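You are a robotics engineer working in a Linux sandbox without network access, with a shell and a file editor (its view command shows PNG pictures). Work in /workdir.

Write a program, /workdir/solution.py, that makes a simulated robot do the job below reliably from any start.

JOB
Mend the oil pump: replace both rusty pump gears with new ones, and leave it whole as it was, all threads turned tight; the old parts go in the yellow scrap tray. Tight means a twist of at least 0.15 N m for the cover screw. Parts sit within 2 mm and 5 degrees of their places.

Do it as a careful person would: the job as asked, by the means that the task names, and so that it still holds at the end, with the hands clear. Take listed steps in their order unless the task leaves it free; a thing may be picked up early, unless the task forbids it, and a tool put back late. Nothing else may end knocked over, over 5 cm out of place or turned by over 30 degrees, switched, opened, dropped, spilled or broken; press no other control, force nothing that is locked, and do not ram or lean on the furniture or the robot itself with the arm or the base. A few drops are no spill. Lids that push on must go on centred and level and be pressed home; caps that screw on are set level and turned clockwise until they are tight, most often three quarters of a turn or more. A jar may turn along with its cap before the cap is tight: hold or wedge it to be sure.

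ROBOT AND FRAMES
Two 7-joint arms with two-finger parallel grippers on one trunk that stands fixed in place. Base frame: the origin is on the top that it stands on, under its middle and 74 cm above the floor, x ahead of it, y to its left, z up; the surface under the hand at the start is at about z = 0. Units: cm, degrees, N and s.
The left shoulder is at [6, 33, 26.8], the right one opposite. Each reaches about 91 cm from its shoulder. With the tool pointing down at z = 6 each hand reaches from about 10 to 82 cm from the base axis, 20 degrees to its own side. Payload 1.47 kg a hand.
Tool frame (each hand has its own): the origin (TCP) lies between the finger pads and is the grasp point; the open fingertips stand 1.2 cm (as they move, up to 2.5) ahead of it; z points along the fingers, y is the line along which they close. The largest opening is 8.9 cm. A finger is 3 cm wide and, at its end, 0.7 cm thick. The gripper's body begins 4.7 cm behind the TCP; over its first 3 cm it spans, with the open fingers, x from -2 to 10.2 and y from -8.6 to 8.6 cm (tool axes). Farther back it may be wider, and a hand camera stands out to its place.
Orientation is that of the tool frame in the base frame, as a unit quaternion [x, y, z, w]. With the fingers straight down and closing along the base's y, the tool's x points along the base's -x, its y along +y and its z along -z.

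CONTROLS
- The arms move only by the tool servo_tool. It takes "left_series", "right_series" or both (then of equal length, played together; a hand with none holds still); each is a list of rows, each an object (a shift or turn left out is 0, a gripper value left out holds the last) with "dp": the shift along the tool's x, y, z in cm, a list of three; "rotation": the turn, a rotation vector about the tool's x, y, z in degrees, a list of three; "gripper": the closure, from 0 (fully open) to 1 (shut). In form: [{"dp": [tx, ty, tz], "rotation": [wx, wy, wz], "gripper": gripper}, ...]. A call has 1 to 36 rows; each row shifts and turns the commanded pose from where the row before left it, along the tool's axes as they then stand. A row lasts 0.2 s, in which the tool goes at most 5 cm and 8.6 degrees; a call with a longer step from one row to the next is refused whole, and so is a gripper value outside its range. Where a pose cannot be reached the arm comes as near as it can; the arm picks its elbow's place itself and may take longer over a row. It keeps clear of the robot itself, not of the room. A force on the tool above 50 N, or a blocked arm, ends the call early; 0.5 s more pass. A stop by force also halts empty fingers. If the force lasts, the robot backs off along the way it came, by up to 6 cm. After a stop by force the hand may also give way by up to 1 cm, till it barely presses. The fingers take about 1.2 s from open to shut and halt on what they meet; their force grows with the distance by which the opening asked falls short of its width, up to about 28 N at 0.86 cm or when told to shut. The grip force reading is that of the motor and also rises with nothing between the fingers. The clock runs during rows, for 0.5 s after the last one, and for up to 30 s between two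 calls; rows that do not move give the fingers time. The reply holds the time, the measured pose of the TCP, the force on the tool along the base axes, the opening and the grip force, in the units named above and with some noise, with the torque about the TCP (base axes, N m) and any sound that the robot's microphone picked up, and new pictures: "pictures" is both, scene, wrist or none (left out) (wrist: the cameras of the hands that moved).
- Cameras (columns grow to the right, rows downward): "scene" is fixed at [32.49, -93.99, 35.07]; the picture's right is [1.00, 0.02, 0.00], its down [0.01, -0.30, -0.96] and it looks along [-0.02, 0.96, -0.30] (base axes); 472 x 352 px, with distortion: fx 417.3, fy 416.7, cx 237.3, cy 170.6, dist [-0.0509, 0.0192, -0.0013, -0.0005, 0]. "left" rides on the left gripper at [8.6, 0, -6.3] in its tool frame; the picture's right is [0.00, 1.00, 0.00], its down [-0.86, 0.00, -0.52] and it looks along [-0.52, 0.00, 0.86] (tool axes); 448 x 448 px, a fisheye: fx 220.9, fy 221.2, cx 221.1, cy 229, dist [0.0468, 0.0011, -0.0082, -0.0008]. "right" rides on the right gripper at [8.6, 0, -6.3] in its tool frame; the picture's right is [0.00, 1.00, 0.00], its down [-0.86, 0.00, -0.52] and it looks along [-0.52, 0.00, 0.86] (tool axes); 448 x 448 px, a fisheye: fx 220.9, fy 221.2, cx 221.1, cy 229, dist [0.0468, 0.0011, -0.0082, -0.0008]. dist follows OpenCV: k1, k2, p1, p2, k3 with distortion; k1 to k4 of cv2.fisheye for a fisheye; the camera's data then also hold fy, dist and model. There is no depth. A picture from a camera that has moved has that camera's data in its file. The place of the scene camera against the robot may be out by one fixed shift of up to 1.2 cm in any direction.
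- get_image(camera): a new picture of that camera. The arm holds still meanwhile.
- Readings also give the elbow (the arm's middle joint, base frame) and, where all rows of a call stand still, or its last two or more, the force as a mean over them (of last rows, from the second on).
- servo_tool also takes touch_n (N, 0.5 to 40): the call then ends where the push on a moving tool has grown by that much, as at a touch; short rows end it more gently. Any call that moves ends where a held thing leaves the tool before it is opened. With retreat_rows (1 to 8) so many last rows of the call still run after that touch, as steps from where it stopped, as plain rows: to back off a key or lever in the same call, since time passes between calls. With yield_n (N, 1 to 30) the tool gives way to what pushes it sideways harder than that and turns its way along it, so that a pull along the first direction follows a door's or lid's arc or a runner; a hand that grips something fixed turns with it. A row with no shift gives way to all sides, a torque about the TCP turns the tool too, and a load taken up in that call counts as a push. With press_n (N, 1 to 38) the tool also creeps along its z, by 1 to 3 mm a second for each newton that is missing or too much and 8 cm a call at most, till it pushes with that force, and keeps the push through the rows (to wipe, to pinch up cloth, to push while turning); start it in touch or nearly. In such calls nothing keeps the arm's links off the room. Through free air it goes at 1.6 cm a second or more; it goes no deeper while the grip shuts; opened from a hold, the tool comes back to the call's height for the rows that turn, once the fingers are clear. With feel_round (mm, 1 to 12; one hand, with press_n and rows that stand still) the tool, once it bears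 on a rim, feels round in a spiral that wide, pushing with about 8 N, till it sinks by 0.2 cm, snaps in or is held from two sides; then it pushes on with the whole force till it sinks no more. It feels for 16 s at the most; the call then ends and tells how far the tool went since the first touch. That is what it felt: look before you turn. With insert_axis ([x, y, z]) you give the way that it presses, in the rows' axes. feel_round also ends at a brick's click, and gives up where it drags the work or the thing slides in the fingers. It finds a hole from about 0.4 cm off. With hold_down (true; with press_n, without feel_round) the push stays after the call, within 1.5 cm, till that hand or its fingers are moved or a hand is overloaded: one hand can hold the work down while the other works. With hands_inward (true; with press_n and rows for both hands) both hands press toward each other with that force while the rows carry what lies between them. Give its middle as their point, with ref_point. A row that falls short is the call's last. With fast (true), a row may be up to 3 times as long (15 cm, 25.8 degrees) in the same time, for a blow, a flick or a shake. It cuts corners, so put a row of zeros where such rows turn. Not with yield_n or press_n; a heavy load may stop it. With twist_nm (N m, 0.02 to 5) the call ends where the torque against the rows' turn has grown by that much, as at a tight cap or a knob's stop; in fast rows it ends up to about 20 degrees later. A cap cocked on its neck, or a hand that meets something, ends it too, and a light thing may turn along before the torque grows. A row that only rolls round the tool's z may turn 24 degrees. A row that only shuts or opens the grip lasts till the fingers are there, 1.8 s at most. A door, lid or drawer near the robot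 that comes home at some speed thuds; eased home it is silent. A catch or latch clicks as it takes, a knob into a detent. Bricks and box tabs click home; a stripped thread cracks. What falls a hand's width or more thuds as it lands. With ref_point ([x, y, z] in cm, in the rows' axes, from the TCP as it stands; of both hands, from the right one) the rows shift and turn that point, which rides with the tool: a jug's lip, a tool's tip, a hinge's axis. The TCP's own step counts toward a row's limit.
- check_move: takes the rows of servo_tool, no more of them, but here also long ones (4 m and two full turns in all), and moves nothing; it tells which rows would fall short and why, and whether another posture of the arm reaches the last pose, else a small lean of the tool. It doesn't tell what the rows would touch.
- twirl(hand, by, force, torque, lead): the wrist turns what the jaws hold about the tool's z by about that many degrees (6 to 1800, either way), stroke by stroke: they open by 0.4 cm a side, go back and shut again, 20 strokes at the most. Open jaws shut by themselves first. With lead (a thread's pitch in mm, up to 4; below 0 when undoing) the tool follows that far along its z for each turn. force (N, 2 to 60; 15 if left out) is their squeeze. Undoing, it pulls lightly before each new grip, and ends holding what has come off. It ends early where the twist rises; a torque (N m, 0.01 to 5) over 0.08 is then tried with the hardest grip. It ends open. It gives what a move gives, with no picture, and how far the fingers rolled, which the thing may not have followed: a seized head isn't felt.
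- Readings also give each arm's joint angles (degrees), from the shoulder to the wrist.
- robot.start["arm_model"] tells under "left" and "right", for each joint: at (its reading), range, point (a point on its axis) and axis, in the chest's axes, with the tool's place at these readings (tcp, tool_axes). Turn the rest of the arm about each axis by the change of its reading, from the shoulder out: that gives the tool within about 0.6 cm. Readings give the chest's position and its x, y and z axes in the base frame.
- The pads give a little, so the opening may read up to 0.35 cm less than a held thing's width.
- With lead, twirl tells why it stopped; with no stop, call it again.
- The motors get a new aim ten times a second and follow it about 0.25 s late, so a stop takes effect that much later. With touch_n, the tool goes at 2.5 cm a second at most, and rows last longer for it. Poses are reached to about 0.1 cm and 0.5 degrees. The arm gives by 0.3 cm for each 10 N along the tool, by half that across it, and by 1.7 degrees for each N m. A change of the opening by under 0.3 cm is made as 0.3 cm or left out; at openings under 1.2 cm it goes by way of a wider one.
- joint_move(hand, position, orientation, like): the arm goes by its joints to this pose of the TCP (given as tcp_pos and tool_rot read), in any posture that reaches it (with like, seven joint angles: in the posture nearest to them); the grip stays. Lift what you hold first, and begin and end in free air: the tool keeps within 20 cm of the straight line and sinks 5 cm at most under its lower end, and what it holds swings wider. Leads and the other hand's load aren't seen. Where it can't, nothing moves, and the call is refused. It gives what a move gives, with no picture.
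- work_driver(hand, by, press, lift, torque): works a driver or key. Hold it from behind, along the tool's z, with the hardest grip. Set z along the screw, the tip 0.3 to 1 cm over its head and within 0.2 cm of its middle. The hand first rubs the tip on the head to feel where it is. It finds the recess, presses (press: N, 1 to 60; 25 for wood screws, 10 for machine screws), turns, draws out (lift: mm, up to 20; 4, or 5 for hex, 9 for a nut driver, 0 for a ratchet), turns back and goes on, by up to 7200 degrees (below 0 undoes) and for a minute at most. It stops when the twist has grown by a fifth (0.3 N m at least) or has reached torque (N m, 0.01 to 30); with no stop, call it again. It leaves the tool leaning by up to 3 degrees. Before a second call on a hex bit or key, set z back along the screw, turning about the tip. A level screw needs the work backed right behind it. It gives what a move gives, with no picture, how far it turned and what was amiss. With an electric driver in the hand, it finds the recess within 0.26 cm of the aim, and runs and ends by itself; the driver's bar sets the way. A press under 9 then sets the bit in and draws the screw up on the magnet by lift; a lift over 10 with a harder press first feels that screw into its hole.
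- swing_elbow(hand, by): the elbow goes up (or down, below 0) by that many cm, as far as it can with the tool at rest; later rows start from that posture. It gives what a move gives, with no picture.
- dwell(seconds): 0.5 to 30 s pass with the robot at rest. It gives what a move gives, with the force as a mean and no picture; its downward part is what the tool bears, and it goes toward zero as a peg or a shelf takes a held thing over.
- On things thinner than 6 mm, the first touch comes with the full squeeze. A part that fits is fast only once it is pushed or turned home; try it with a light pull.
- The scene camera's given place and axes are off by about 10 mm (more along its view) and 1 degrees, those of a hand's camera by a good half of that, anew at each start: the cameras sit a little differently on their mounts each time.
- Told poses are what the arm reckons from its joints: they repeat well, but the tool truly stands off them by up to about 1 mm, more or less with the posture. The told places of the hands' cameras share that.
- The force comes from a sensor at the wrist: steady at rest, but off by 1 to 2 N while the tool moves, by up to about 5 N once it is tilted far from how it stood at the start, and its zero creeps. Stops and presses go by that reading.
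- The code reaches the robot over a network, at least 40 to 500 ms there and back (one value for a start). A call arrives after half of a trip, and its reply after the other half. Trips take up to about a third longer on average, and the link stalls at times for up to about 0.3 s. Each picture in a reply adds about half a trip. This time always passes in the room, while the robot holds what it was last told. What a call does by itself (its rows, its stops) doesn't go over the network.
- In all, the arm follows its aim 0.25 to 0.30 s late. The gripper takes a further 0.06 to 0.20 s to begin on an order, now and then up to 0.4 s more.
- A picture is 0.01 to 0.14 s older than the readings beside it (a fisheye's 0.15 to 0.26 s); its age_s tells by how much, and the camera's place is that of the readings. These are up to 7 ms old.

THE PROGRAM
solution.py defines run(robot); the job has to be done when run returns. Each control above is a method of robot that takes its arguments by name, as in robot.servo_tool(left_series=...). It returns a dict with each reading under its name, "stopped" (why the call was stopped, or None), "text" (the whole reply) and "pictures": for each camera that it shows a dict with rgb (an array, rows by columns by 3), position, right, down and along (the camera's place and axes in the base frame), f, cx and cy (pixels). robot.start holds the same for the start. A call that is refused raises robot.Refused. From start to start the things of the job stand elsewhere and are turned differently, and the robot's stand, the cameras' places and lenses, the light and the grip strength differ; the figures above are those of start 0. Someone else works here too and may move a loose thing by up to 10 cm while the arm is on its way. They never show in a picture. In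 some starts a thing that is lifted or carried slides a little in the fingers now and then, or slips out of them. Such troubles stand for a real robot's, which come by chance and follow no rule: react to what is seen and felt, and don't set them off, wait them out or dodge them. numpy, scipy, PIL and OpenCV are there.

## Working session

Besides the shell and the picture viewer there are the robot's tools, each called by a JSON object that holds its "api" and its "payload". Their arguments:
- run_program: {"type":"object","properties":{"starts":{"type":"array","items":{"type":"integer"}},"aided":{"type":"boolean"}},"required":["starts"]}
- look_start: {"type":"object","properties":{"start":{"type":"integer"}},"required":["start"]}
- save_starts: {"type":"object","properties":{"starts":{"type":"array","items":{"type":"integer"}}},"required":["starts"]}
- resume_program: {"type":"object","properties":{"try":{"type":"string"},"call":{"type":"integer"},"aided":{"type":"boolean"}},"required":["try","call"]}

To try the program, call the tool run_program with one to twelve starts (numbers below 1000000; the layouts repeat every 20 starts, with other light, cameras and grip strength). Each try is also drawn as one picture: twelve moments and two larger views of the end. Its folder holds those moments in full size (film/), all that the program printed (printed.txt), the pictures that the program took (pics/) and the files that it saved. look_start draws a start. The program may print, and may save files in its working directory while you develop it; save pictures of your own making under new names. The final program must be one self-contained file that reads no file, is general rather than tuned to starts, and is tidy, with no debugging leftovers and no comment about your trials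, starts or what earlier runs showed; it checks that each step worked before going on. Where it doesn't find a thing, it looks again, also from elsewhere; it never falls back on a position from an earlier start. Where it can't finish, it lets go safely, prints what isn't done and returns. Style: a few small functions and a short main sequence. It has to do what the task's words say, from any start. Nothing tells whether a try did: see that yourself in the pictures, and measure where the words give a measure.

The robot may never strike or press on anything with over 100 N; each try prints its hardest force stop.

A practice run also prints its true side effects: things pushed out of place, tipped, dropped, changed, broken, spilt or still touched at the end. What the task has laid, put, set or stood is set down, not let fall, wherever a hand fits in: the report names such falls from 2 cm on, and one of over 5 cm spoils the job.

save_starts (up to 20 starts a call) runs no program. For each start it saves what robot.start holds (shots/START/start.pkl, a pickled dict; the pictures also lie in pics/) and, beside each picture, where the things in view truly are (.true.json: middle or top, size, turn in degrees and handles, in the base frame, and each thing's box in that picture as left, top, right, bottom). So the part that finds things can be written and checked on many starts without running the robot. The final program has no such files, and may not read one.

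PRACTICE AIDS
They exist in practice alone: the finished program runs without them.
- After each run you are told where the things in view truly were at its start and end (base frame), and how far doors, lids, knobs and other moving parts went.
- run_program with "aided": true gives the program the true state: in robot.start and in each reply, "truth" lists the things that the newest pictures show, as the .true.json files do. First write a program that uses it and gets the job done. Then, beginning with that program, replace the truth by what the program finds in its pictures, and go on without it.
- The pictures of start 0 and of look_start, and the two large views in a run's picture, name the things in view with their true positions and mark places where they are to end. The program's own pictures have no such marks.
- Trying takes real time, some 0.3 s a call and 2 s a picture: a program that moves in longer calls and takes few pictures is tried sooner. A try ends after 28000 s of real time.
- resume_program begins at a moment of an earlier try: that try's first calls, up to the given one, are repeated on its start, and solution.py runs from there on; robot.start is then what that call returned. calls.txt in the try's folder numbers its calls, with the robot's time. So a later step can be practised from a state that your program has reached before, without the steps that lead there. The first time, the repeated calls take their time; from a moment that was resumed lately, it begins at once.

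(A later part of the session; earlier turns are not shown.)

```bash
cd /workdir && cat dev/p4_bench.py
```

```text
# ---------------------------------------------------------------- the bench

CIRCLE = np.arange(0., 360, 15)
HALF_CIRCLE = np.arange(-90., 91, 10)
TEETH = np.arange(-3., 40, 3)
CELL = .5
CELLS = np.stack(np.meshgrid(np.arange(0, 60, CELL), np.arange(-62, 62, CELL)), -1)

# Solids are made of rounded blocks: middle, half size, radius of the rounding, height.
PUMP_BLOCKS = [(0, 0, 6.5, 8.4, 0, PLATE_TOP), (0, 0, 0, 1.75, 3.25, HOUSING_TOP),
               (3.5, 0, 1.5, 1.2, 0, 4.5), (-3.5, 0, 2, .6, 0, 4.), *((*xy, 0, 0, .5, BOLT_TOP) for xy in BOLTS),
               *((*xy, 0, 0, 1.05, HOUSING_TOP) for xy in SCREWS), *((*xy, 0, 0, .6, 6.3) for xy in SHAFTS)]
COVER_BLOCKS = [(0, 0, 0, 1.75, 3.25, 0), (0, 0, 0, 1.75, 1.05, 1.6), *((*xy, 0, 0, 1.05, 1.3) for xy in SCREWS)]
TRAY_BLOCK, BOARD_BLOCK = (0, 0, 6.5, 8.5, 0, TRAY_TOP), (0, 0, 6.5, 7, 0, BOARD_TOP)
KEY_BLOCK, GEAR_BLOCK, POST_BLOCK = (0, 0, .9, 3.8, 0, KEY_TOP), (0, 0, 0, 0, 2.7, 5.2), (0, 0, 0, 0, 6.5, 30)


def beside(xy, blocks):
    """How far places lie outside each of these placed blocks, seen from above."""
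    offset = xy[..., None, :] - blocks[:, :2]
    outside = abs(np.stack([np.sum(offset * unit(blocks[:, 6] + turn), -1) for turn in (0, 90)], -1)) - blocks[:, 2:4]
    return apart(np.maximum(outside, 0), 0) + np.minimum(outside.max(-1), 0) - blocks[:, 4]


class Bench:
    """What is known of the bench, and which hand goes where."""

    def __init__(self, robot):
        self.hands = [Hand(robot, 'right'), Hand(robot, 'left')]
        self.hand = self.carrier = self.hands[0]    # the hand at work, and the one that last went for a part
        self.free = np.zeros(CELLS.shape[:2], bool)
        self.pump = self.tray = self.board = None
        self.cover = self.key = None    # unknown while they are carried or lost
        self.home = None                # how the key stands in its board
        self.leaflet = []               # as placed blocks
        self.spots = []                 # where small things stand, the likeliest new gear first
        self.stray = False              # whether a new gear has been taken up and is not yet accounted for

    def look(self):
        view = self.hand.look()
        is_bare, seen = view.sample(bare, raised(CELLS, 0), last_row=235)
        seen &= apart(CELLS, view.origin[:2]) < .9 * view.origin[2]
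        self.free[seen] = is_bare[seen] > .5
        return view

    def survey(self, x=26.):
        """Look the whole bench over, each hand its own side."""
        views = []
        for self.hand, other in (self.hands[::-1], self.hands):
            other.park()
            side = np.sign(self.hand.base[1])
            for y in (40, 22, 4):
                self.hand.travel(Goal(np.array([x, side * y]), 24., -90 * side), opening=9)
                views.append(self.look())
        self.take_stock(views)

    def take_stock(self, views):
        """Find the known things, then the leaflet and whatever small things stand about."""
        self.pump = self.pump or pick_out(views, PLATE)
        self.tray, self.board = pick_out(views, TRAY) or self.tray, pick_out(views, BOARD) or self.board
        self.key, self.leaflet, self.spots = pick_out(views, KEY) or self.key, [], []
        odd = np.full(CELLS.shape[:2], 2.)
        for view in views:
            plain, seen = view.sample(lambda *tone: bare(*tone) + red(*tone), raised(CELLS, 2.2))
            seen &= apart(CELLS, view.origin[:2]) < view.origin[2]
            odd[seen] = np.minimum(odd, ndimage.gaussian_filter(np.clip(1 - plain, 0, 1), .7))[seen]
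        odd[self.relief(CELLS, .6) > 0] = 0
        large = ndimage.distance_transform_edt(ndimage.distance_transform_edt(odd > .4, CELL) < 3.5, CELL) < 5
        ahead = large & (odd > .4) & (odd < 2) & (CELLS[..., 0] > 35)
        slope = raised(CELLS, (ahead.cumsum(1) * CELL - 1.5) * LEAFLET_SLOPE)[::3, ::3][ahead[::3, ::3]]
        self.leaflet = [(x, y, .75, .75, 0, top, 0) for x, y, top in slope if 0 < top < 40]
        odd = ndimage.gaussian_filter(np.where(large | (odd > 1), 0, odd), 1.4 / CELL)
        spots = CELLS[(odd == ndimage.maximum_filter(odd, 13)) & (odd > .12)]
        self.spots = sorted(spots, key=lambda xy: -max(
            locate([view], gear_model(GEAR_TOP), xy, 2.5, .15, TEETH, .6).score for view in views))

    def blocks(self):
        """All that is known to stand on the bench, with each block's turn added."""
        things = [(self.pump, PUMP_BLOCKS), (self.tray, [TRAY_BLOCK]), (self.board, [BOARD_BLOCK]),
                  (self.key, [KEY_BLOCK]), *((Pose(xy), [GEAR_BLOCK]) for xy in self.spots),
                  *((Pose(xy), [POST_BLOCK]) for xy in (np.zeros(2), *(hand.base for hand in self.hands)))]
        if self.cover:
            things.append((self.cover, np.add(COVER_BLOCKS, [0, 0, 0, 0, 0, self.cover.z])))
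        return np.array([(*placed(block[:2], pose), *block[2:], pose.turn)
                         for pose, blocks in things if pose for block in blocks] + self.leaflet)

    def relief(self, xy, margin=0.):
        """The height of the known things at these places."""
        blocks = self.blocks()
        return np.array([np.where(beside(row, blocks) < margin, blocks[:, 5], 0).max(-1) for row in xy])

    def clearance(self, goal, openings, blocks):
        points = hand_outline(goal, openings)
        blocks = blocks[beside(goal.xy, blocks) < 16 + abs(goal.tilt) / 4]
        above = points[:, 2:] - blocks[:, 5]
        return np.maximum(beside(points[:, :2], blocks), above).min(initial=9 if points[:, 2].min() > .1 else 0)

    def use(self, first, *others):
        """Bring in the hand that reaches all these places best, or at least the first."""
        def ease(hand):
            slack = min(3, *(hand.slack(xy) for xy in (first, *others)))
            return slack + 10 * min(0, hand.slack(first)) + .1 * (hand is self.hand)

        return self.call_in(max(self.hands, key=ease))

    def other(self, hand):
        return self.hands[hand is self.hands[0]]

    def call_in(self, hand):
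        self.other(hand).park()
        self.hand = hand
        if hand.pump is None:
            self.measure_pump()
        return hand

    def choose(self, goals, openings=2.2, room=-9., costs=0.):
        """The handiest of these goals that the hand reaches with at least this much room round it."""
        hand, blocks, options = self.hand, self.blocks(), []
        for goal, cost in zip(goals, np.broadcast_to(costs, len(goals))):
            swing, slack = hand.swing(goal), hand.slack(goal.xy - 23 * unit(goal.tilt)[1] * unit(goal.heading))
            if abs(swing) < 168 and slack > -14 and (clearance := self.clearance(goal, openings, blocks)) > room:
                twist = abs(swing - hand.wrist) / 300 + max(0, abs(swing) - 130) / 30
                options.append((cost + twist - min(2.5, clearance) - min(4, slack) / 2, goal))
        for _, goal in sorted(options, key=lambda option: option[0])[:16]:
            if hand.can_reach(goal):
                return goal
        raise Trouble('a place is out of reach')

    def choose_grip(self, goals, hold, costs=0.):
        """A grip with room for the fingers all the way in; the other hand is called in if this one has none."""
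        openings = np.linspace(hold.width, hold.opening, 4)
        with suppress(Trouble):
            return self.choose(goals, openings, .05, costs)
        self.call_in(self.other(self.hand))
        return self.choose(goals, openings, .05, costs)

    def carry(self, goal):
        """Bring the load over the goal, no higher than it takes to clear the pump or the key."""
        hand = self.hand
        way = [position[:2] for position, _ in hand.path([goal])] + [goal.xy]
        past_key = self.key and apart(way, self.key.xy).min() < (12 if hand.load.hold is BY_RIDGE else 8)
        floor = KEY_TOP if past_key else COVER_TOP + 1.6 if self.cover and self.cover.z > 4 else HOUSING_TOP + STUB
        height = floor + 1.3 + hand.load.hold.below + hand.load.point[2]
        hand.travel(goal._replace(z=height), height)

    def look_at(self, xy, z=HOVER, headings=CIRCLE, lead=7.):
        """A view with the camera about over this place."""
        goals = [Goal(xy - lead * unit(heading), z, heading) for heading in headings]
        self.hand.travel(self.choose(goals, self.hand.read('width'), .5))
        return self.look()

    def look_twice(self, xy, z=HOVER, lead=5.):
        """Views of a place from two sides."""
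        first = self.look_at(xy, z, lead=lead)
        return [first, self.look_at(xy, z, self.hand.here.heading + np.arange(105, 256, 15), lead)]

    def look_round(self, xy, z=16.):
        """Slanting views of a place from all the sides that the hand gets to."""
        views = []
        for side in bearing(xy - self.hand.base) + np.arange(-150, 151, 60):
            with suppress(Trouble):
                views.append(self.look_at(xy + .7 * z * unit(side), z, side + np.arange(-90, 91, 30), 8.6))
        return views

    def measure_pump(self):
        """Calibrate the hand's camera on the pump's bolts, seen from several sides and heights."""
        hand, views = self.hand, []
        outward = bearing(self.pump.xy - hand.base)
        for swing, z, lead in ((-130, 22, 9), (-110, HOVER, 5), (-40, HOVER, 11), (0, HOVER, 4),
                               (50, 22, 6), (110, HOVER, 11), (130, HOVER, 5)):
            headings = outward + swing + np.array([-15, 0, 15])
            options = [Goal(self.pump.xy - k * lead * unit(h), z, h) for h in headings for k in (1, .6, .2)]
            with suppress(Trouble):
                hand.travel(self.choose([goal for goal in options if hand.slack(goal.xy) > 0][:3]), opening=9)
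                views.append(self.look())
        pump = views and calibrate(views, self.pump)
        if not pump or pump.score < 12:
            raise Trouble("the pump's bolts were not seen well")
        hand.pump = self.pump = pump

    def free_spot(self, room=12.):
        """A bare place near the pump that the hand reaches."""
        free = ndimage.binary_closing(self.free) & (self.relief(CELLS) == 0)
        space = ndimage.distance_transform_edt(np.pad(free, 1), CELL)[1:-1, 1:-1]
        merit = np.minimum(space, room) + np.minimum(self.hand.slack(CELLS), 6) - apart(CELLS, self.pump.xy) / 15
        return CELLS[np.unravel_index(merit.argmax(), merit.shape)]

    def clear_spot(self, room=12.):
        """A free spot that a fresh look has borne out."""
        for _ in range(4):
            xy = self.free_spot(room)
            self.look_at(xy, 20)
            if apart(xy, self.free_spot(room)) < 2.5:
                break
        return self.free_spot(room)


def pick_out(views, model):
    """Find a large thing anywhere in these views."""
    finds = [(locate([view], model, view.origin[:2], 24, .5, HALF_CIRCLE), view) for view in views]
    rough, view = max(finds, key=lambda find: find[0].score)
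    pose = locate([view], model, rough.xy, 4, .2, rough.turn + np.arange(-12, 13, 3))
    return pose if pose.score > .5 else None
```

```bash
cd /workdir && cat dev/p5_job.py
```

```text
# ---------------------------------------------------------------- handling
# A way to hold a part: the grip's width and its play, the opening to come with, how far the part reaches below
# its top face, whether the fingertips rest on that face (it then hangs level), and how unsure its height is.

Hold = namedtuple('Hold', 'width play opening below rests doubt')
BY_STUB = Hold(1.2, .3, 2.3, 3.7, True, .4)
BY_STUB_ASLANT = Hold(1.2, .3, 3.2, 3.7, False, .4)
BY_TEETH = Hold(4.1, 2.5, 7.2, 3.5, False, 1.2)
BY_RIDGE = Hold(2.1, .5, 3.6, 1.4, True, 1.5)
BY_HANDLE = Hold(1.8, .3, 3.6, 10.6, False, .4)
BY_ONE_ARM = Hold(2., .9, 3.8, 9.6, False, 2.2)
BY_SHAFT = Hold(.6, .25, 2.6, 9.6, False, 1.2)
BY_BOTH_ENDS = Hold(7.5, .5, 8.87, 9.7, False, .4)
PLACES = [np.array([x, y]) for x in (15., 38.) for y in (-57., -34., -11., 11., 34., 57.)]


def grasp(hand, hold, goal):
    """Shut the fingers on a part, and tell how much higher than expected they came to rest."""
    hand.travel(goal._replace(z=max(HOVER, goal.z + 3)), opening=hold.opening)
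    early = hand.lower(goal.z, slow=hold.doubt + .1, beyond=(hold.doubt + .1) * hold.rests)
    if abs(early) > hold.doubt or abs(hand.grip(0) - hold.width) > hold.play:
        hand.grip(hold.opening)
        raise Trouble('the fingers did not get hold of a part')
    return early


def take(bench, hold, part, goal):
    hand = bench.carrier = bench.hand
    hand.trail = part.xy
    top = raised(part.xy, part.z + grasp(hand, hold, goal) * hold.rests)
    point = hand.axes.inv().apply(top - hand.read('tcp_pos')) * [1, 0, 1]
    hand.load = Load(hold, point, part.turn - hand.here.heading)
    if not hand.pull():
        hand.lower(goal.z)
        hand.let_go()
        raise Trouble('a part did not come free')


def snatch(bench, hold, lump, headings=CIRCLE):
    """Take a part whose pose is only roughly known, with the fingers as low and as upright as there is room."""
    options = [(aim(lump.xy, tips, (0, 0, TIP), heading, tilt), 3 * tips + abs(tilt) / 12)
               for tips in np.arange(max(lump.z - hold.doubt - .3, .3), lump.z + hold.width / 2 - .7, .4)
               for heading in headings for tilt in (0, -20, 20)]
    goals, costs = zip(*options)
    take(bench, hold, lump, bench.choose_grip(goals, hold, costs))


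def bring(bench, xy, z, turns, tilt):
    """Carry the load over a place, in the handiest of these turns; tell the goal that would put it there."""
    hand = bench.hand
    goals = [aim(xy, z, hand.load.point, turn - hand.load.turn, tilt) for turn in turns]
    goal = bench.choose(goals, min(hand.read('width') + 1.1, 8.87))
    bench.carry(goal)
    return goal


def set_down(bench, xy, z, turns=CIRCLE, tilt=0., doubt=1.5):
    """Lower the load till it stands, let go, and tell how it stands."""
    hand = bench.hand
    goal = bring(bench, xy, z, turns, tilt)
    if hand.lower(goal.z, slow=doubt, beyond=1.) > doubt + .3:
        raise Trouble('something is in the way')
    part = Part(xy, z, goal.heading + hand.load.turn)
    hand.let_go()
    hand.rise()
    if bench.stray:
        bench.spots, bench.stray = [xy, *bench.spots], False
    return part


def seat(bench, xy, z, turns, tilt=0.):
    """Lower the load into its place and let go. It may have slid down in the fingers by a centimetre."""
    hand = bench.hand
    for _ in range(3):
        goal = bring(bench, xy, z, turns, tilt)
        if hand.lower(goal.z, slow=3.) > .25:
            hand.feel()
        if hand.here.z < goal.z + 1.1:
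            return hand.let_go()
        hand.pull()
    raise Trouble('a part would not go into its place')


def press_home(hand, top):
    """Press on a part's face with the open fingers, and check that it has gone right down."""
    if hand.lower(top + TIP) > .2:
        hand.servo([{}] * 8, press_n=10)
    early = hand.here.z - top - TIP
    hand.rise()
    if early > .4:
        raise Trouble('a part stands proud of its place')


# ---------------------------------------------------------------- finding things again

def refind(bench, model, pose, z):
    """A large thing's pose now; it may have been moved."""
    for reach in (12, 3):
        rough = locate([bench.look_at(pose.xy, z)], model, pose.xy, reach, .3, pose.turn + HALF_CIRCLE)
        shift, pose = apart(rough.xy, pose.xy), rough
        if shift < 2.5:
            break
    if pose.score < .35:
        raise Trouble('a thing was not found where it had been')
    return pose


def search(bench, finder, places):
    """Look round one place after another, and yield what the finder makes out there."""
    for xy in places:
        for _ in range(3):
            bench.use(xy, bench.pump.xy)
            views = bench.look_round(xy, 22 if finder is make_out_key else 16)
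            part = finder(views, xy) if len(views) > 2 else None
            if not part or apart(part.xy, xy) < 7:
                break
            xy = part.xy
        if part:
            bench.use(part.xy, bench.pump.xy)
            yield part


def outward_from(xy):
    return [xy, *sorted(PLACES, key=lambda place: apart(place, xy))]


def find(bench, finder, name, xy=None):
    """Search the bench for a thing, beginning at this place or else where a hand last had it."""
    for part in search(bench, finder, outward_from(bench.carrier.trail if xy is None else xy)):
        return part
    raise Lost(f'{name} was found nowhere')


def gear_finder(bench, cue):
    """Rust in the tray is no find, and steel on steel can't be made out."""
    def finder(views, xy):
        cells = grid(xy, 14, .4)
        floor = bench.relief(cells, .2)
        hidden = ~np.isin(floor, (0, PLATE_TOP, BOARD_TOP)) if cue is grey else floor == TRAY_TOP
        return carve(views, cue, cells, floor + 99 * hidden)

    return finder


# ---------------------------------------------------------------- the cover and its screws

def find_cover(bench):
    xy, bench.cover = bench.cover and bench.cover.xy, None
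    bench.cover = find(bench, make_out_cover, 'the cover', xy)


def take_cover(bench, cover):
    goals = [aim(cover.xy, cover.z, (0, 0, TIP), cover.turn + side) for side in (-90, 90)]
    goal, bench.cover = bench.choose(goals, BY_RIDGE.opening), None
    take(bench, BY_RIDGE, cover, goal)


def spin_screws(bench, sense):
    """Turn both screws right out or in with the fingertips, which slip on a head that has come down."""
    hand = bench.use(bench.pump.xy)
    for xy in placed(SCREWS, hand.pump):
        hand.travel(Goal(xy, HOVER, bearing(xy - hand.base) + 140 * sense), opening=1.9)
        if hand.lower(COVER_TOP + TIP + .2, slow=1.4, beyond=0) > .4:
            raise Trouble('the fingers did not get round a screw')
        for _ in range(6):
            if abs(hand.grip(0) - 1.3) > .3:
                raise Trouble('there is no screw between the fingers')
            hand.servo(hand.roll(280 * sense, PITCH))
            hand.servo([{'gripper': closure(1.9)}] + hand.roll(-280 * sense, PITCH))


def lift_cover(bench):
    """Undo the screws and put the cover aside with them still in their holes."""
    if not bench.cover:
        find_cover(bench)
    cover = bench.cover
    on_pump = cover.z == COVER_TOP and apart(cover.xy, bench.pump.xy) < .5
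    hand = bench.use(cover.xy, bench.pump.xy)
    spot = bench.clear_spot(8.5)
    if on_pump:
        spin_screws(bench, -1)
        cover = Part(hand.pump.xy, COVER_TOP, hand.pump.turn)
    take_cover(bench, cover)
    bench.cover = set_down(bench, spot, COVER_THICK, doubt=1.5 if on_pump else 4)


def fit_cover(bench):
    find_cover(bench)
    if bench.cover.z > COVER_THICK or bench.hand.slack(bench.pump.xy) < 0:
        lift_cover(bench)
        find_cover(bench)
    hand = bench.hand
    take_cover(bench, bench.cover)
    seat(bench, hand.pump.xy, COVER_TOP, [hand.pump.turn])
    bench.cover = Part(hand.pump.xy, COVER_TOP, hand.pump.turn)
    press_home(hand, COVER_TOP)


# ---------------------------------------------------------------- the key

def find_key_hole(bench):
    bench.board = refind(bench, BOARD, bench.board, 24)
    views = bench.look_twice(bench.board.xy, 17, 7)
    holes = [locate(views, HOLE, bench.board.xy + 4.2 * unit(turn), .9, .05, [turn])
             for turn in bench.board.turn + np.arange(0, 360, 90)]
    return max(holes, key=lambda hole: hole.score)


def end_grips(key):
    """The ways to grip both ends of the key's handle, each with the angle from the fingers' line to the shaft."""
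    return [(aim(key.xy, key.z, (x, 0, 1.15), key.turn + side, tilt), lean - tilt)
            for side, lean in ((0, key.lean), (180, -key.lean)) for tilt in (-20, -10, 0, 20, 40, 55) for x in (-1, 0, 1)]


def take_by_ends(bench, key, grips):
    goal = bench.choose_grip([goal for goal, _ in grips], BY_BOTH_ENDS)
    take(bench, BY_BOTH_ENDS, key, goal)
    return next(angle for option, angle in grips if option is goal)


def take_key_anyhow(bench, key):
    """Take the key by its ends, else by what else the fingers get at; tell the tilt at which to put it down."""
    with suppress(Trouble):
        angle = take_by_ends(bench, key, [grip for grip in end_grips(key) if 25 < grip[1] < 126 or -100 < grip[1] < -62])
        return np.clip(np.sign(angle) * 90 - angle, -20, 55)
    down, out = unit(key.lean)
    arms = [(BY_ONE_ARM, key._replace(xy=key.xy + 2.3 * unit(key.turn + side)), 90) for side in (-90, 90)]
    shaft = [(BY_SHAFT, key._replace(xy=key.xy + d * out * unit(key.turn), z=key.z - d * down), 0) for d in (3, 6, 8.5)]
    for hold, lump, across in arms + shaft if key.lean < 126 else shaft[2:]:
        with suppress(Trouble):
            snatch(bench, hold, lump, key.turn + across + np.array([0, 180]))
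            return 0.
    raise Trouble('the key could not be taken up')


def lay_key(bench, key):
    """Put the key down on a clear spot, flat if it can, with its shaft across the arm."""
    spot = bench.clear_spot()
    tilt = take_key_anyhow(bench, key)
    turn = bearing(spot - bench.hand.base) + 90
    set_down(bench, spot - 3 * unit(turn), HANDLE_RADIUS, turn + np.array([0, -20, 20]), tilt, doubt=10)


def stand_key(bench, key):
    """Stand a key that lies flat in its hole."""
    bench.use(key.xy, bench.board.xy)
    bench.home = find_key_hole(bench)
    middle = key.xy + 4.4 * unit(key.turn)
    pose = locate(bench.look_twice(middle), LYING_KEY, middle, .8, .05, key.turn + np.arange(-6, 7, 1.5), .8)
    key = Part(pose.xy - 4.4 * unit(pose.turn), HANDLE_RADIUS, pose.turn, 90)
    angle = take_by_ends(bench, key, [grip for grip in end_grips(key) if -81 < grip[1] < 40])
    seat(bench, bench.home.xy, KEY_TOP - HANDLE_RADIUS, CIRCLE, -angle)
    bench.hand.rise(18)


def find_key(bench):
    """Find a key that has fallen, and get it to stand in its hole again."""
    cramped = False
    for _ in range(6):
        key = find(bench, make_out_key, 'the key')
        if abs(key.z + HANDLE_RADIUS - KEY_TOP) < .6:
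            return Pose(key.xy, key.turn)
        if cramped or abs(key.lean - 90) > 6 or key.z > 1.4:
            cramped = lay_key(bench, key)
            continue
        try:
            stand_key(bench, key)
            return bench.home
        except Trouble:
            cramped = True
            free_hand(bench)
    raise Trouble('the key would not stand up')


def hold_key(bench):
    """Take the key out of its hole. It may lean a little there, so its tip is taken to lie at the hole."""
    if bench.hand.load:
        return
    rough, bench.key = bench.key or find_key(bench), None
    bench.carrier = bench.use(rough.xy, bench.pump.xy)
    bench.carrier.trail = rough.xy
    rough = refind(bench, KEY, rough, 26)
    key = locate(bench.look_twice(rough.xy, 20, 7), KEY, rough.xy, 1, .05, rough.turn + np.arange(-8, 9, 2), 1.)
    goals = [aim(key.xy, KEY_TOP, (0, 0, .4), key.turn + side) for side in (-90, 90)]
    if not bench.home or apart(bench.home.xy, key.xy) > 1:
        bench.home = key
    take(bench, BY_HANDLE, Part(bench.home.xy, KEY_TOP, key.turn), bench.choose(goals, BY_HANDLE.opening))


def tighten_screw(bench, index):
    """Turn a screw tight with the key. Where its tip misses the recess, it is set on a little to each side."""
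    hold_key(bench)
    hand = bench.hand
    xy = placed(SCREWS[index], hand.pump)
    turns = bearing(xy - hand.base) + hand.load.turn + np.array([40, 60, 80])
    for shift in [(0, 0), (.3, 0), (-.3, 0), (0, .3), (0, -.3), (.6, 0), (-.6, 0), (0, 0)]:
        load, hand.load = hand.load, hand.load._replace(point=hand.load.point + (*shift, 0))
        hand.lower(bring(bench, xy, COVER_TOP + HEAD_HIGH + BY_HANDLE.below, turns, 0).z, slow=1.)
        hand.move(hand.here._replace(z=hand.here.z + .8))
        hand.readings = hand.robot.work_driver(hand=hand.side, by=2200, press=10, lift=5, torque=.35)
        hand.track(afresh=True)
        tight = 'twist' in str(hand.readings['stopped'])
        hand.pull()
        if tight:
            return
        hand.load = load
    raise Trouble('the key did not get a screw tight')


def return_key(bench):
    hold_key(bench)
    seat(bench, bench.home.xy, KEY_TOP, [bench.home.turn, bench.home.turn + 180])
    bench.key = refind(bench, KEY, bench.home, 24)


# ---------------------------------------------------------------- the gears

def stub_grip(gear, heading, tilt=0.):
    """Where the hand grips the upper stub, with the fingers' lowest edge just at the gear's face."""
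    slant = np.radians(tilt + gear.lean * np.cos(np.radians(heading - gear.turn)))
    sin, cos = abs(np.sin(slant)), np.cos(slant)
    along, gap = 1.5 - 2.1 * sin, .2 * bool(gear.lean or tilt)
    point = np.sign(slant) * (along * cos - 1.5 - gap * sin), 0, TIP + along * sin + gap * cos
    return aim(gear.xy, gear.z, point, heading, tilt)


def over_stub(bench, gear):
    return bench.choose([stub_grip(gear, heading) for heading in CIRCLE])


def seated_gear(bench, index, cue):
    """The gear of this colour that sits on a shaft's place in the pump, if there is one."""
    hand = bench.use(bench.pump.xy, bench.tray.xy) if cue is ruddy else bench.use(bench.pump.xy)
    xy = placed(SHAFTS[index], hand.pump)
    pose = locate(bench.look_twice(xy), gear_model(HOUSING_TOP, cue), xy, .6, .05, TEETH, .5)
    return Part(xy, HOUSING_TOP, pose.turn) if pose.score > .4 and apart(pose.xy, xy) < .3 else None


def count_scrap(bench):
    """How many gears the tray holds, going by how much of its floor is covered."""
    bench.use(bench.tray.xy, bench.pump.xy)
    bench.tray = refind(bench, TRAY, bench.tray, 24)
    cells = grid(bench.tray.xy, 11, .1)
    inside = beside(cells, np.array([(*bench.tray.xy, *TRAY_BLOCK[2:], bench.tray.turn)]))[..., 0] < -.6
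    shown, _ = bench.look_at(bench.tray.xy, 24).sample(yellow, raised(cells, TRAY_TOP))
    return round(np.sum(shown[inside] < .5) * .01 / GEAR_AREA)


def scrap_gear(bench, index):
    if count_scrap(bench) > index:
        return
    gear = seated_gear(bench, index, ruddy)
    if gear:
        take(bench, BY_STUB, gear, over_stub(bench, gear))
    else:
        snatch(bench, BY_TEETH, find(bench, gear_finder(bench, rust), 'an old gear'))
    set_down(bench, placed(2 * np.array(SHAFTS[index]), bench.tray), TRAY_FLOOR + GEAR_TOP - 1.1 * (not gear))
    if count_scrap(bench) <= index:
        raise Trouble('an old gear is not in the tray')


def gear_at(middle, lean, turn):
    up = GEAR_THICK / 2 * unit(90 - lean)
    return Part(middle + up[0] * unit(turn), GEAR_MIDDLE[lean] + up[1], turn, lean)


def inspect(bench, xy):
    """The gear that stands or lies on the table near this place, if there is one."""
    bench.use(xy, bench.pump.xy)
    views = bench.look_twice(xy)
    rough = locate(views, gear_model(GEAR_TOP), xy, 3, .15, TEETH, .6)
    pose = locate(views, gear_model(GEAR_TOP), rough.xy, .4, .05, TEETH, .5)
    if pose.score > .65:
        return gear_at(pose.xy, 0, pose.turn)
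    views += bench.look_round(xy)
    fits = [(locate(views, toppled_model(lean, spin), xy, 3, .15, np.arange(0, turns, 8.), .7), lean)
            for lean, turns in ((46, 368), (90, 188)) for spin in (0, 12, 24)]
    pose, lean = max(fits, key=lambda fit: fit[0].score)
    return gear_at(pose.xy, lean, pose.turn) if pose.score > .3 else None


def clear_out(bench, lump):
    """Move a gear that lies anyhow to a free spot, and point it away from the arm."""
    snatch(bench, BY_TEETH, lump)
    spot = bench.free_spot()
    turns = bearing(spot - bench.hand.base) + np.arange(-45, 46, 15) if lump.lean else CIRCLE
    set_down(bench, spot, GEAR_MIDDLE[46], turns, doubt=2.5)


def fetch_stray(bench):
    """Bring a new gear from wherever it has got to into the clear. On the pump the fingers feel for it."""
    places, finder = outward_from(bench.carrier.trail), gear_finder(bench, grey)
    for lump in search(bench, finder, [places[0]]):
        return clear_out(bench, lump)
    for y in (1.75, -1.75, 3.8, -3.8):
        try:
            bench.use(bench.pump.xy)
            return clear_out(bench, Part(placed((0, y), bench.pump), 6., 0))
        except Trouble:
            if bench.hand.here.z > 10 or bench.hand.load:
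                raise
    for lump in search(bench, finder, places[1:]):
        return clear_out(bench, lump)
    bench.stray = False


def find_gear(bench):
    for attempt in range(3):
        if bench.stray:
            fetch_stray(bench)
        while bench.spots:
            with suppress(Trouble):
                gear = inspect(bench, bench.spots.pop(0))
                if gear:
                    return gear
        bench.survey(26. + 6 * attempt)
        bench.stray = attempt == 1
    raise Lost('no new gear was found')


def shift_gear(bench, gear):
    """Take a toppled or awkwardly placed gear to a clear spot, raising it by half a right angle at most."""
    bench.stray, spot = True, bench.clear_spot()
    if gear.lean == 90:
        ends = [gear, gear._replace(xy=gear.xy - GEAR_THICK * unit(gear.turn), turn=gear.turn + 180)]
        options = [(end, stub_grip(end, end.turn, tilt), tilt + 44) for end in ends for tilt in (0, -10)]
    elif gear.lean:
        options = [(gear, stub_grip(gear, gear.turn + 180, tilt), tilt - 46) for tilt in (46, 30)]
        options += [(gear, stub_grip(gear, gear.turn, tilt), tilt + 46) for tilt in (0, -10)]
    else:
        outward = bearing(gear.xy - bench.hand.base)
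        options = [(gear, stub_grip(gear, outward + swing, -12), -12) for swing in (0, -30, 30)]
    try:
        goal = bench.choose([goal for _, goal, _ in options], BY_STUB_ASLANT.opening, .3)
    except Trouble:
        middle = gear.xy - np.sin(np.radians(gear.lean)) * GEAR_THICK / 2 * unit(gear.turn)
        return clear_out(bench, gear._replace(xy=middle, z=GEAR_MIDDLE[gear.lean]))
    gear, _, tilt = next(option for option in options if option[1] is goal)
    take(bench, BY_STUB_ASLANT, gear, goal)
    set_down(bench, spot, gear_at(spot, 46 * (gear.lean > 46), 0).z, tilt=tilt)


def insert_gear(bench, index):
    for _ in range(6):
        gear, hand = find_gear(bench), bench.hand
        if not gear.lean and min(hand.slack(gear.xy), hand.slack(bench.pump.xy)) > 0:
            break
        shift_gear(bench, gear)
    else:
        raise Trouble('a new gear would not stand up')
    goal, bench.stray = over_stub(bench, gear), True
    take(bench, BY_STUB, gear, goal)
    seat(bench, placed(SHAFTS[index], hand.pump), HOUSING_TOP, hand.pump.turn + PHASES[index] + np.arange(0, 360, TOOTH))
    press_home(hand, HOUSING_TOP)


def fit_gear(bench, index):
    """Put a new gear in, with its teeth where the old one's were."""
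    for _ in range(5):
        gear = seated_gear(bench, index, steel)
        if not gear:
            insert_gear(bench, index)
            continue
        bench.stray, error = False, wrap(gear.turn - bench.pump.turn - PHASES[index], TOOTH)
        if abs(error) < 2.5:
            return
        grasp(bench.hand, BY_STUB, over_stub(bench, gear))
        bench.hand.servo(bench.hand.roll(error))
        bench.hand.let_go()
    raise Trouble('a new gear does not sit right')


# ---------------------------------------------------------------- the job

def find_parts(bench):
    for x in (26., 32., 20.):
        bench.survey(x)
        if bench.pump and bench.tray and bench.board:
            pump = bench.use(bench.pump.xy).pump
            bench.cover = Part(pump.xy, COVER_TOP, pump.turn)
            bench.key = bench.key or Pose(bench.board.xy)
            return
    raise Lost('the pump, the tray or the board was not seen')


def free_hand(bench):
    """After a mishap: put down what the hand still holds, and draw it back."""
    hand = bench.hand
    if hand.load and hand.load.hold is BY_HANDLE:
        with suppress(Trouble):
            return_key(bench)
    if hand.load:
        set_down(bench, bench.free_spot(), 1., tilt=max(hand.here.tilt, -20), doubt=12)
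    hand.let_go()
    hand.rise()


def stand_clear(bench):
    free_hand(bench)
    bench.hand.park()


def persist(bench, step, *arguments):
    """Carry out a step, trying again after mishaps, and tell whether it is done."""
    for attempt in range(8):
        try:
            if attempt:
                free_hand(bench)
            step(bench, *arguments)
            return True
        except (Trouble, Lost, bench.hand.robot.Refused) as trouble:
            print(f'{step.__name__}: {trouble}')
            if isinstance(trouble, Lost):
                break
    return False


STEPS = [('finding the parts', find_parts),
         ('taking the cover off', lift_cover),
         ('scrapping the left gear', scrap_gear, 0),
         ('scrapping the right gear', scrap_gear, 1),
         ('fitting the new left gear', fit_gear, 0),
         ('fitting the new right gear', fit_gear, 1),
         ('putting the cover on', fit_cover),
         ('running the screws in', spin_screws, 1),
         ('tightening the far screw', tighten_screw, 0),
         ('tightening the near screw', tighten_screw, 1),
         ('putting the key back', return_key)]


def run(robot):
    bench = Bench(robot)
    for number, (_, *step) in enumerate(STEPS):
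        if not persist(bench, *step):
            print('Not done:', ', '.join(name for name, *_ in STEPS[number:]))
            break
    persist(bench, stand_clear)
```

```bash
cd /workdir && cat dev/p2_vision.py
```

```text
# ---------------------------------------------------------------- pictures

class View:
    """A hand camera's picture. `fix` corrects the camera's mount (shift, turn) and is shared by its views."""

    def __init__(self, picture, fix):
        self.picture, self.fix = picture, fix
        u, _, vt = np.linalg.svd(np.array([picture[k] for k in ('right', 'down', 'along')], float).T)
        self.told_axes = u @ vt
        tone = np.log(picture['rgb'] + np.float32(6))
        samples = tone[40:270:4, 70:380:4].reshape(-1, 3)
        table = np.median(samples, 0)
        for width in (.2, .12, .08):
            off = samples - table
            table = np.median(samples[np.ptp(off, axis=1) <= max(width, np.percentile(np.ptp(off, axis=1), 20))], 0)
        self.tone = tone - table    # log colour, zero on the bare table

    @property
    def origin(self):
        return self.picture['position'] + self.told_axes @ self.fix[:3]

    def project(self, points):
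        pic = self.picture
        axes = self.told_axes @ Rotation.from_rotvec(self.fix[3:], degrees=True).as_matrix()
        q = (points - self.origin) @ axes
        radius = np.hypot(q[..., 0], q[..., 1]) + 1e-9
        theta = np.arctan2(radius, q[..., 2])
        scale = theta * np.polyval([*pic['dist'][::-1], 1], theta ** 2) / radius
        return q[..., :2] * scale[..., None] * [pic['f'], pic['fy']] + [pic['cx'], pic['cy']]

    def cast(self, points, z):
        """Where the rays through these points meet the level z."""
        rays = points - self.origin
        return self.origin[:2] + rays[..., :2] * ((z - self.origin[2]) / rays[..., 2:])

    def sample(self, cue, points, last_row=280):
        """A colour cue at a grid of points, and which of them the picture shows clear of the fingers."""
        u, v = np.moveaxis(self.project(points), -1, 0).astype(np.float32)
        seen = (np.hypot(u - self.picture['cx'], v - self.picture['cy']) < 245) & (abs(u - 224) < 220)
        return cv2.remap(cue(*cv2.split(self.tone)), u, v, cv2.INTER_CUBIC), seen & (v > 3) & (v < last_row)


def steel(r, g, b):
    return np.clip(b, -.6, 1.)


def slate(r, g, b):
    return np.clip(b - r, 0, .5) * 2 * np.clip(1 - 2 * g, 0, 1)


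def yellow(r, g, b):
    return np.clip((g - b - .3) * 3, 0, 1)


def red(r, g, b):
    return np.clip((r - g - .15) * 3, 0, 1)


def wood(r, g, b):
    return np.clip((g - b - .03) * 12, 0, 1) * np.clip(g * 6, 0, 1) * (1 - yellow(r, g, b))


def rust(r, g, b):
    return np.clip((r - g - .04) * 14, 0, 1) * np.clip(-g * 5 - .5, 0, 1) * np.clip(3 - (r - g) * 6, 0, 1)


def ruddy(r, g, b):
    return np.clip(2 * r - g, -2, 0)


def grey(r, g, b):
    return np.clip((b - r - .08) * 12, 0, 1) * np.clip((g / 4 + r - b + .36) * 10, 0, 1)


def dark(r, g, b):
    return np.maximum(np.clip(-g, -.6, 1.), red(r, g, b) * 2 - 1)


def streak(r, g, b):
    return cv2.GaussianBlur(np.clip(cv2.morphologyEx(g, cv2.MORPH_BLACKHAT, np.ones((15, 15))), 0, .4), (0, 0), 3)


def bare(r, g, b):
    return np.float32((abs(b - r) < .17) & (abs(g - r) < .13) & (g - b < .08) & (g > -.7) & (g < .45))


def grid(xy, half, step):
    ticks = np.arange(-round(half / step), round(half / step) + 1) * step
    return xy + np.stack(np.meshgrid(ticks, ticks), -1)


# ---------------------------------------------------------------- what things look like
# A model is a level to match on, a radius, a colour cue, and shaded flat faces in the order to paint them.

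Model = namedtuple('Model', 'level radius cue faces')


def disc(xy, radius, z):
    return raised(xy + radius * unit(np.arange(0, 360, 15)), z)


def slab(half_x, half_y, z):
    return raised([(half_x, half_y), (half_x, -half_y), (-half_x, -half_y), (-half_x, half_y)], z)


def teeth(z):
    flank = np.array([(1.35, -11), (1.75, -8), (2.15, -2), (2.15, 2), (1.75, 8), (1.35, 11)])
    return raised(np.concatenate([flank[:, :1] * unit(flank[:, 1] + TOOTH * k) for k in range(10)]), z)


def stadium(z):
    arc = 3.25 * unit(np.arange(0, 181, 15)) + SHAFTS[0]
    return raised(np.concatenate([arc, -arc]), z)


def gear_model(level, cue=steel):
    return Model(level, 2.4, cue, [(teeth(level), 1)])


def prism(outline, low, high):
    ring = np.roll(outline, -1, 0)
    return [np.concatenate([raised([a, b], low), raised([b, a], high)]) for a, b in zip(outline, ring)]


def toppled_model(lean, spin, cue=steel):
    """A gear on the table whose axis leans towards its x. Only flanks that face up mirror the light."""
    tip_over, level = Rotation.from_euler('zy', [spin, lean], degrees=True), GEAR_MIDDLE[lean]
    half, stub = GEAR_THICK / 2, disc((0, 0), STUB_WIDTH / 2, 0)[::2, :2]
    flank = .7 if lean == 90 else 0
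    pieces = []
    for outline, low, high, shades in [(stub, -half - STUB, -half, [.8]), (stub, half, half + STUB, [.8]),
                                       (teeth(0)[:, :2], -half, half, [flank, flank, 1, flank, flank, 0])]:
        sides = prism(outline, low, high) + [raised(outline[::-1], low), raised(outline, high)]
        sides = [tip_over.apply(side) + (0, 0, level) for side in sides]
        pieces.append((sides, [*np.resize(shades, len(outline)), .7, .7], np.array([side.mean(0) for side in sides]),
                       np.array([np.cross(side, np.roll(side, -1, 0)).sum(0) for side in sides])))

    def faces(view, pose):
        eye = placed(view.origin - [*pose.xy, 0], Pose(0, -pose.turn))
        for sides, shades, middles, normals in sorted(pieces, key=lambda piece: -apart(piece[2].mean(0), eye)):
            facing = np.sum((eye - middles) * normals, 1) > 0
            order = np.r_[np.argsort(-apart(middles[:-2], eye)), -2, -1]
            yield from ((sides[i], shades[i]) for i in order if facing[i])

    return Model(level, 3.4, cue, faces)


def cover_model(top):
    return Model(top, 6.4, steel, [(stadium(top), 1)] + [(disc(s, 1.05, top), 1) for s in SCREWS]
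                 + [(disc(s, .65, top + h), -.5) for s in SCREWS for h in (.5, .9, 1.3)])


def handle(low, high, middle=0.):
    outline = slab(.9, 3.75, 0)[:, :2] + (middle, 0)
    return [(face, 1) for face in [raised(outline, high), *prism(outline, low, high)]]


PLATE = Model(PLATE_TOP, 12.5, slate, [(slab(6.5, 8.4, PLATE_TOP), 1), (stadium(5), .3)])
BOLT = Model(BOLT_TOP, .85, steel, [(disc((0, 0), .5, BOLT_TOP), 1)])
TRAY = Model(TRAY_TOP, 12., yellow, [(slab(6.5, 8.5, TRAY_TOP), 1)])
BOARD = Model(BOARD_TOP, 10.5, wood, [(slab(6.5, 7., BOARD_TOP), 1)])
HOLE = Model(BOARD_TOP, 1., dark, [(disc((0, 0), .4, BOARD_TOP), 1)])
KEY = Model(KEY_TOP, 5., red, handle(9.1, KEY_TOP))
LYING_KEY = Model(HANDLE_RADIUS, 7., dark, [(slab(5.2, .27, HANDLE_RADIUS), .8), *handle(.1, 1.7, -4.4)])


def locate(views, model, xy, reach, step, turns=(0.,), edge=None):
    """The pose within reach of xy at which the model fits the views best.

    The views are redrawn as maps of the model's level; `edge` keeps only detail finer than that."""
    def detail(image, seen):
        def blur(sigma):
            return cv2.GaussianBlur(image * seen, (0, 0), sigma) / (cv2.GaussianBlur(seen, (0, 0), sigma) + 1e-4)
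        return (blur(.8) - blur((edge or model.radius) / step)) * seen

    n, m = round(model.radius / step), round(reach / step)
    scores, weight = np.zeros((len(turns), 2 * m + 1, 2 * m + 1)), 1e-6
    for view in views:
        image, seen = view.sample(model.cue, raised(grid(xy, (n + m) * step, step), model.level))
        seen = seen.astype(np.float32)
        image = detail(image, seen)
        round_window = np.float32(apart(grid(0, n, 1), 0) <= n)
        power = cv2.matchTemplate(image ** 2, round_window, cv2.TM_CCORR)
        share = cv2.matchTemplate(seen, round_window, cv2.TM_CCORR) / round_window.sum()
        share = np.clip(share * 2 - 1, 0, 1)
        weight = weight + share
        for score, turn in zip(scores, turns):
            pattern = paint(view, model, Pose(np.array(xy), turn), n, step)
            pattern = detail(pattern, np.ones_like(pattern)) * round_window
            score += share * cv2.matchTemplate(image, pattern, cv2.TM_CCORR) / (
                np.sqrt(np.maximum(power, 0) + 1e-3 * round_window.sum()) * np.linalg.norm(pattern))
    scores /= np.maximum(weight, 1)
    best = np.unravel_index(scores.argmax(), scores.shape)
    t, row, column = [i + summit(scores[best[:k] + (slice(None),) + best[k + 1:]], i) for k, i in enumerate(best)]
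    return Pose(xy + (np.array([column, row]) - m) * step, np.interp(t, range(len(turns)), turns), scores[best])


def paint(view, model, pose, n, step):
    """The model as this view would show it on a map of 2n + 1 cells a side."""
    canvas = np.zeros((4 * (2 * n + 1),) * 2, np.float32)
    for corners, shade in model.faces(view, pose) if callable(model.faces) else model.faces:
        cells = (view.cast(placed(corners, pose), model.level) - pose.xy) / step + n
        cv2.fillPoly(canvas, [np.int32(np.round((cells * 4 + 1.5) * 16))], float(shade), shift=4)
    return cv2.resize(canvas, (2 * n + 1,) * 2, interpolation=cv2.INTER_AREA)


def summit(values, i):
    """How far the true peak lies from the highest sample."""
    if not 0 < i < len(values) - 1:
        return 0.
    a, b, c = values[i - 1:i + 2]
    return (a - c) / (2 * (a - 2 * b + c) - 1e-12)


def carve(views, cue, cells, floor):
    """The largest lump above the floor that shows this colour from all sides: its middle and its long way."""
    voxels = np.stack([raised(cells, z) for z in np.arange(-2.6, 20 if cue is red else 11, .4)], 2)
    colour, seen = np.stack([view.sample(cue, voxels.reshape(len(cells), -1, 3)) for view in views], 1)
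    missed = np.sum((1 - np.clip(colour, 0, 1)) * seen, 0) / np.maximum(seen.sum(0), 1)
    solid = (np.clip(1 - 2 * missed, 0, 1) * (seen.sum(0) > 2)).reshape(voxels.shape[:3])
    solid[voxels[..., 2] < floor[..., None] + .2] = 0
    density = ndimage.gaussian_filter(solid, 3.2, mode='constant').ravel()
    if density.max() < .08:
        return None
    points = voxels.reshape(-1, 3)
    weights = solid.ravel() * (apart(points, points[density.argmax()]) < (6 if cue is red else 3))
    middle = np.average(points, 0, weights)
    return Part(middle[:2], middle[2], bearing(np.linalg.eigh(np.cov(points[:, :2].T, aweights=weights))[1][:, 1]))


def make_out_key(views, xy):
    """The middle of the key's handle. The shaft, a dark streak, leans from straight down towards the turn."""
    cells = grid(xy, 14, .4)
    key = carve(views, red, cells, np.full(cells.shape[:2], -9.))
    if not key:
        return None
    leans, skews = (a.ravel() for a in np.meshgrid(np.arange(-178.5, 180, 3), np.arange(-42, 43, 7)))
    down, out = unit(leans).T
    ways = raised(out[:, None] * unit(key.turn + 90 + skews), -down)
    shafts = raised(key.xy, key.z) + np.linspace(2, 9.5, 16)[:, None, None] * ways
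    shown, seen = np.stack([view.sample(streak, shafts, 448) for view in views], 1)
    fits = np.sum(np.sqrt(shown.clip(0)) * seen, (0, 1)) / (seen.sum((0, 1)) + 5) - .03 * (skews != 0)
    best = np.argmax(fits * (shafts[-1, :, 2] > -1.5))
    return Part(key.xy, max(key.z + .3, HANDLE_RADIUS), key.turn + skews[best] + 90 * np.sign(leans[best]), abs(leans[best]))


def make_out_cover(views, xy):
    tops = COVER_THICK + np.array([0, 1.2, 2.5, HOUSING_TOP, HOUSING_TOP + STUB])
    fits = [(locate(views, cover_model(top), xy, 12, .3, HALF_CIRCLE, 1.2), top) for top in tops]
    rough, top = max(fits, key=lambda fit: fit[0].score)
    pose = locate(views, cover_model(top), rough.xy, .6, .06, rough.turn + np.arange(-8, 9, 2), .6)
    return Part(pose.xy, top, pose.turn) if rough.score > .45 else None


def spot_bolts(view, pump, reach):
    """The plate's bolts that the view shows: their numbers and pixels."""
    found = []
    for i, xy in enumerate(placed(BOLTS, pump)):
        over_rim = view.cast(raised(xy, BOLT_TOP), COVER_TOP)
        body = [(SHAFTS, 3.9), (SCREWS, 1.9)]
        if all(apart(placed(middles, pump), over_rim).min() > radius for middles, radius in body):
            bolt = locate([view], BOLT, xy, reach, .05)
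            if bolt.score > .6:
                found.append((i, view.project(raised(bolt.xy, BOLT_TOP))))
    return found


def calibrate(views, pump):
    """Fit the camera's mount (kept in the views' fix) and the pump's pose to the bolts in several views."""
    fix = views[0].fix

    def misses(x):
        fix[:] = x[:6]
        bolts = raised(placed(BOLTS, Pose(x[6:8], x[8])), BOLT_TOP)
        return np.concatenate([view.project(bolts[i]) - pixel for view, i, pixel in marks] + [x[:6] * .1])

    for reach in (1.5, .8, .3):
        marks = [(view, *mark) for view in views for mark in spot_bolts(view, pump, reach)]
        x = least_squares(misses, [*fix, *pump.xy, pump.turn], loss='cauchy', f_scale=4 * reach).x
        good = np.sum(apart(misses(x)[:-6].reshape(-1, 2), 0) < 1.5)
        pump = Pose(x[6:8], x[8], good)
    return pump
```

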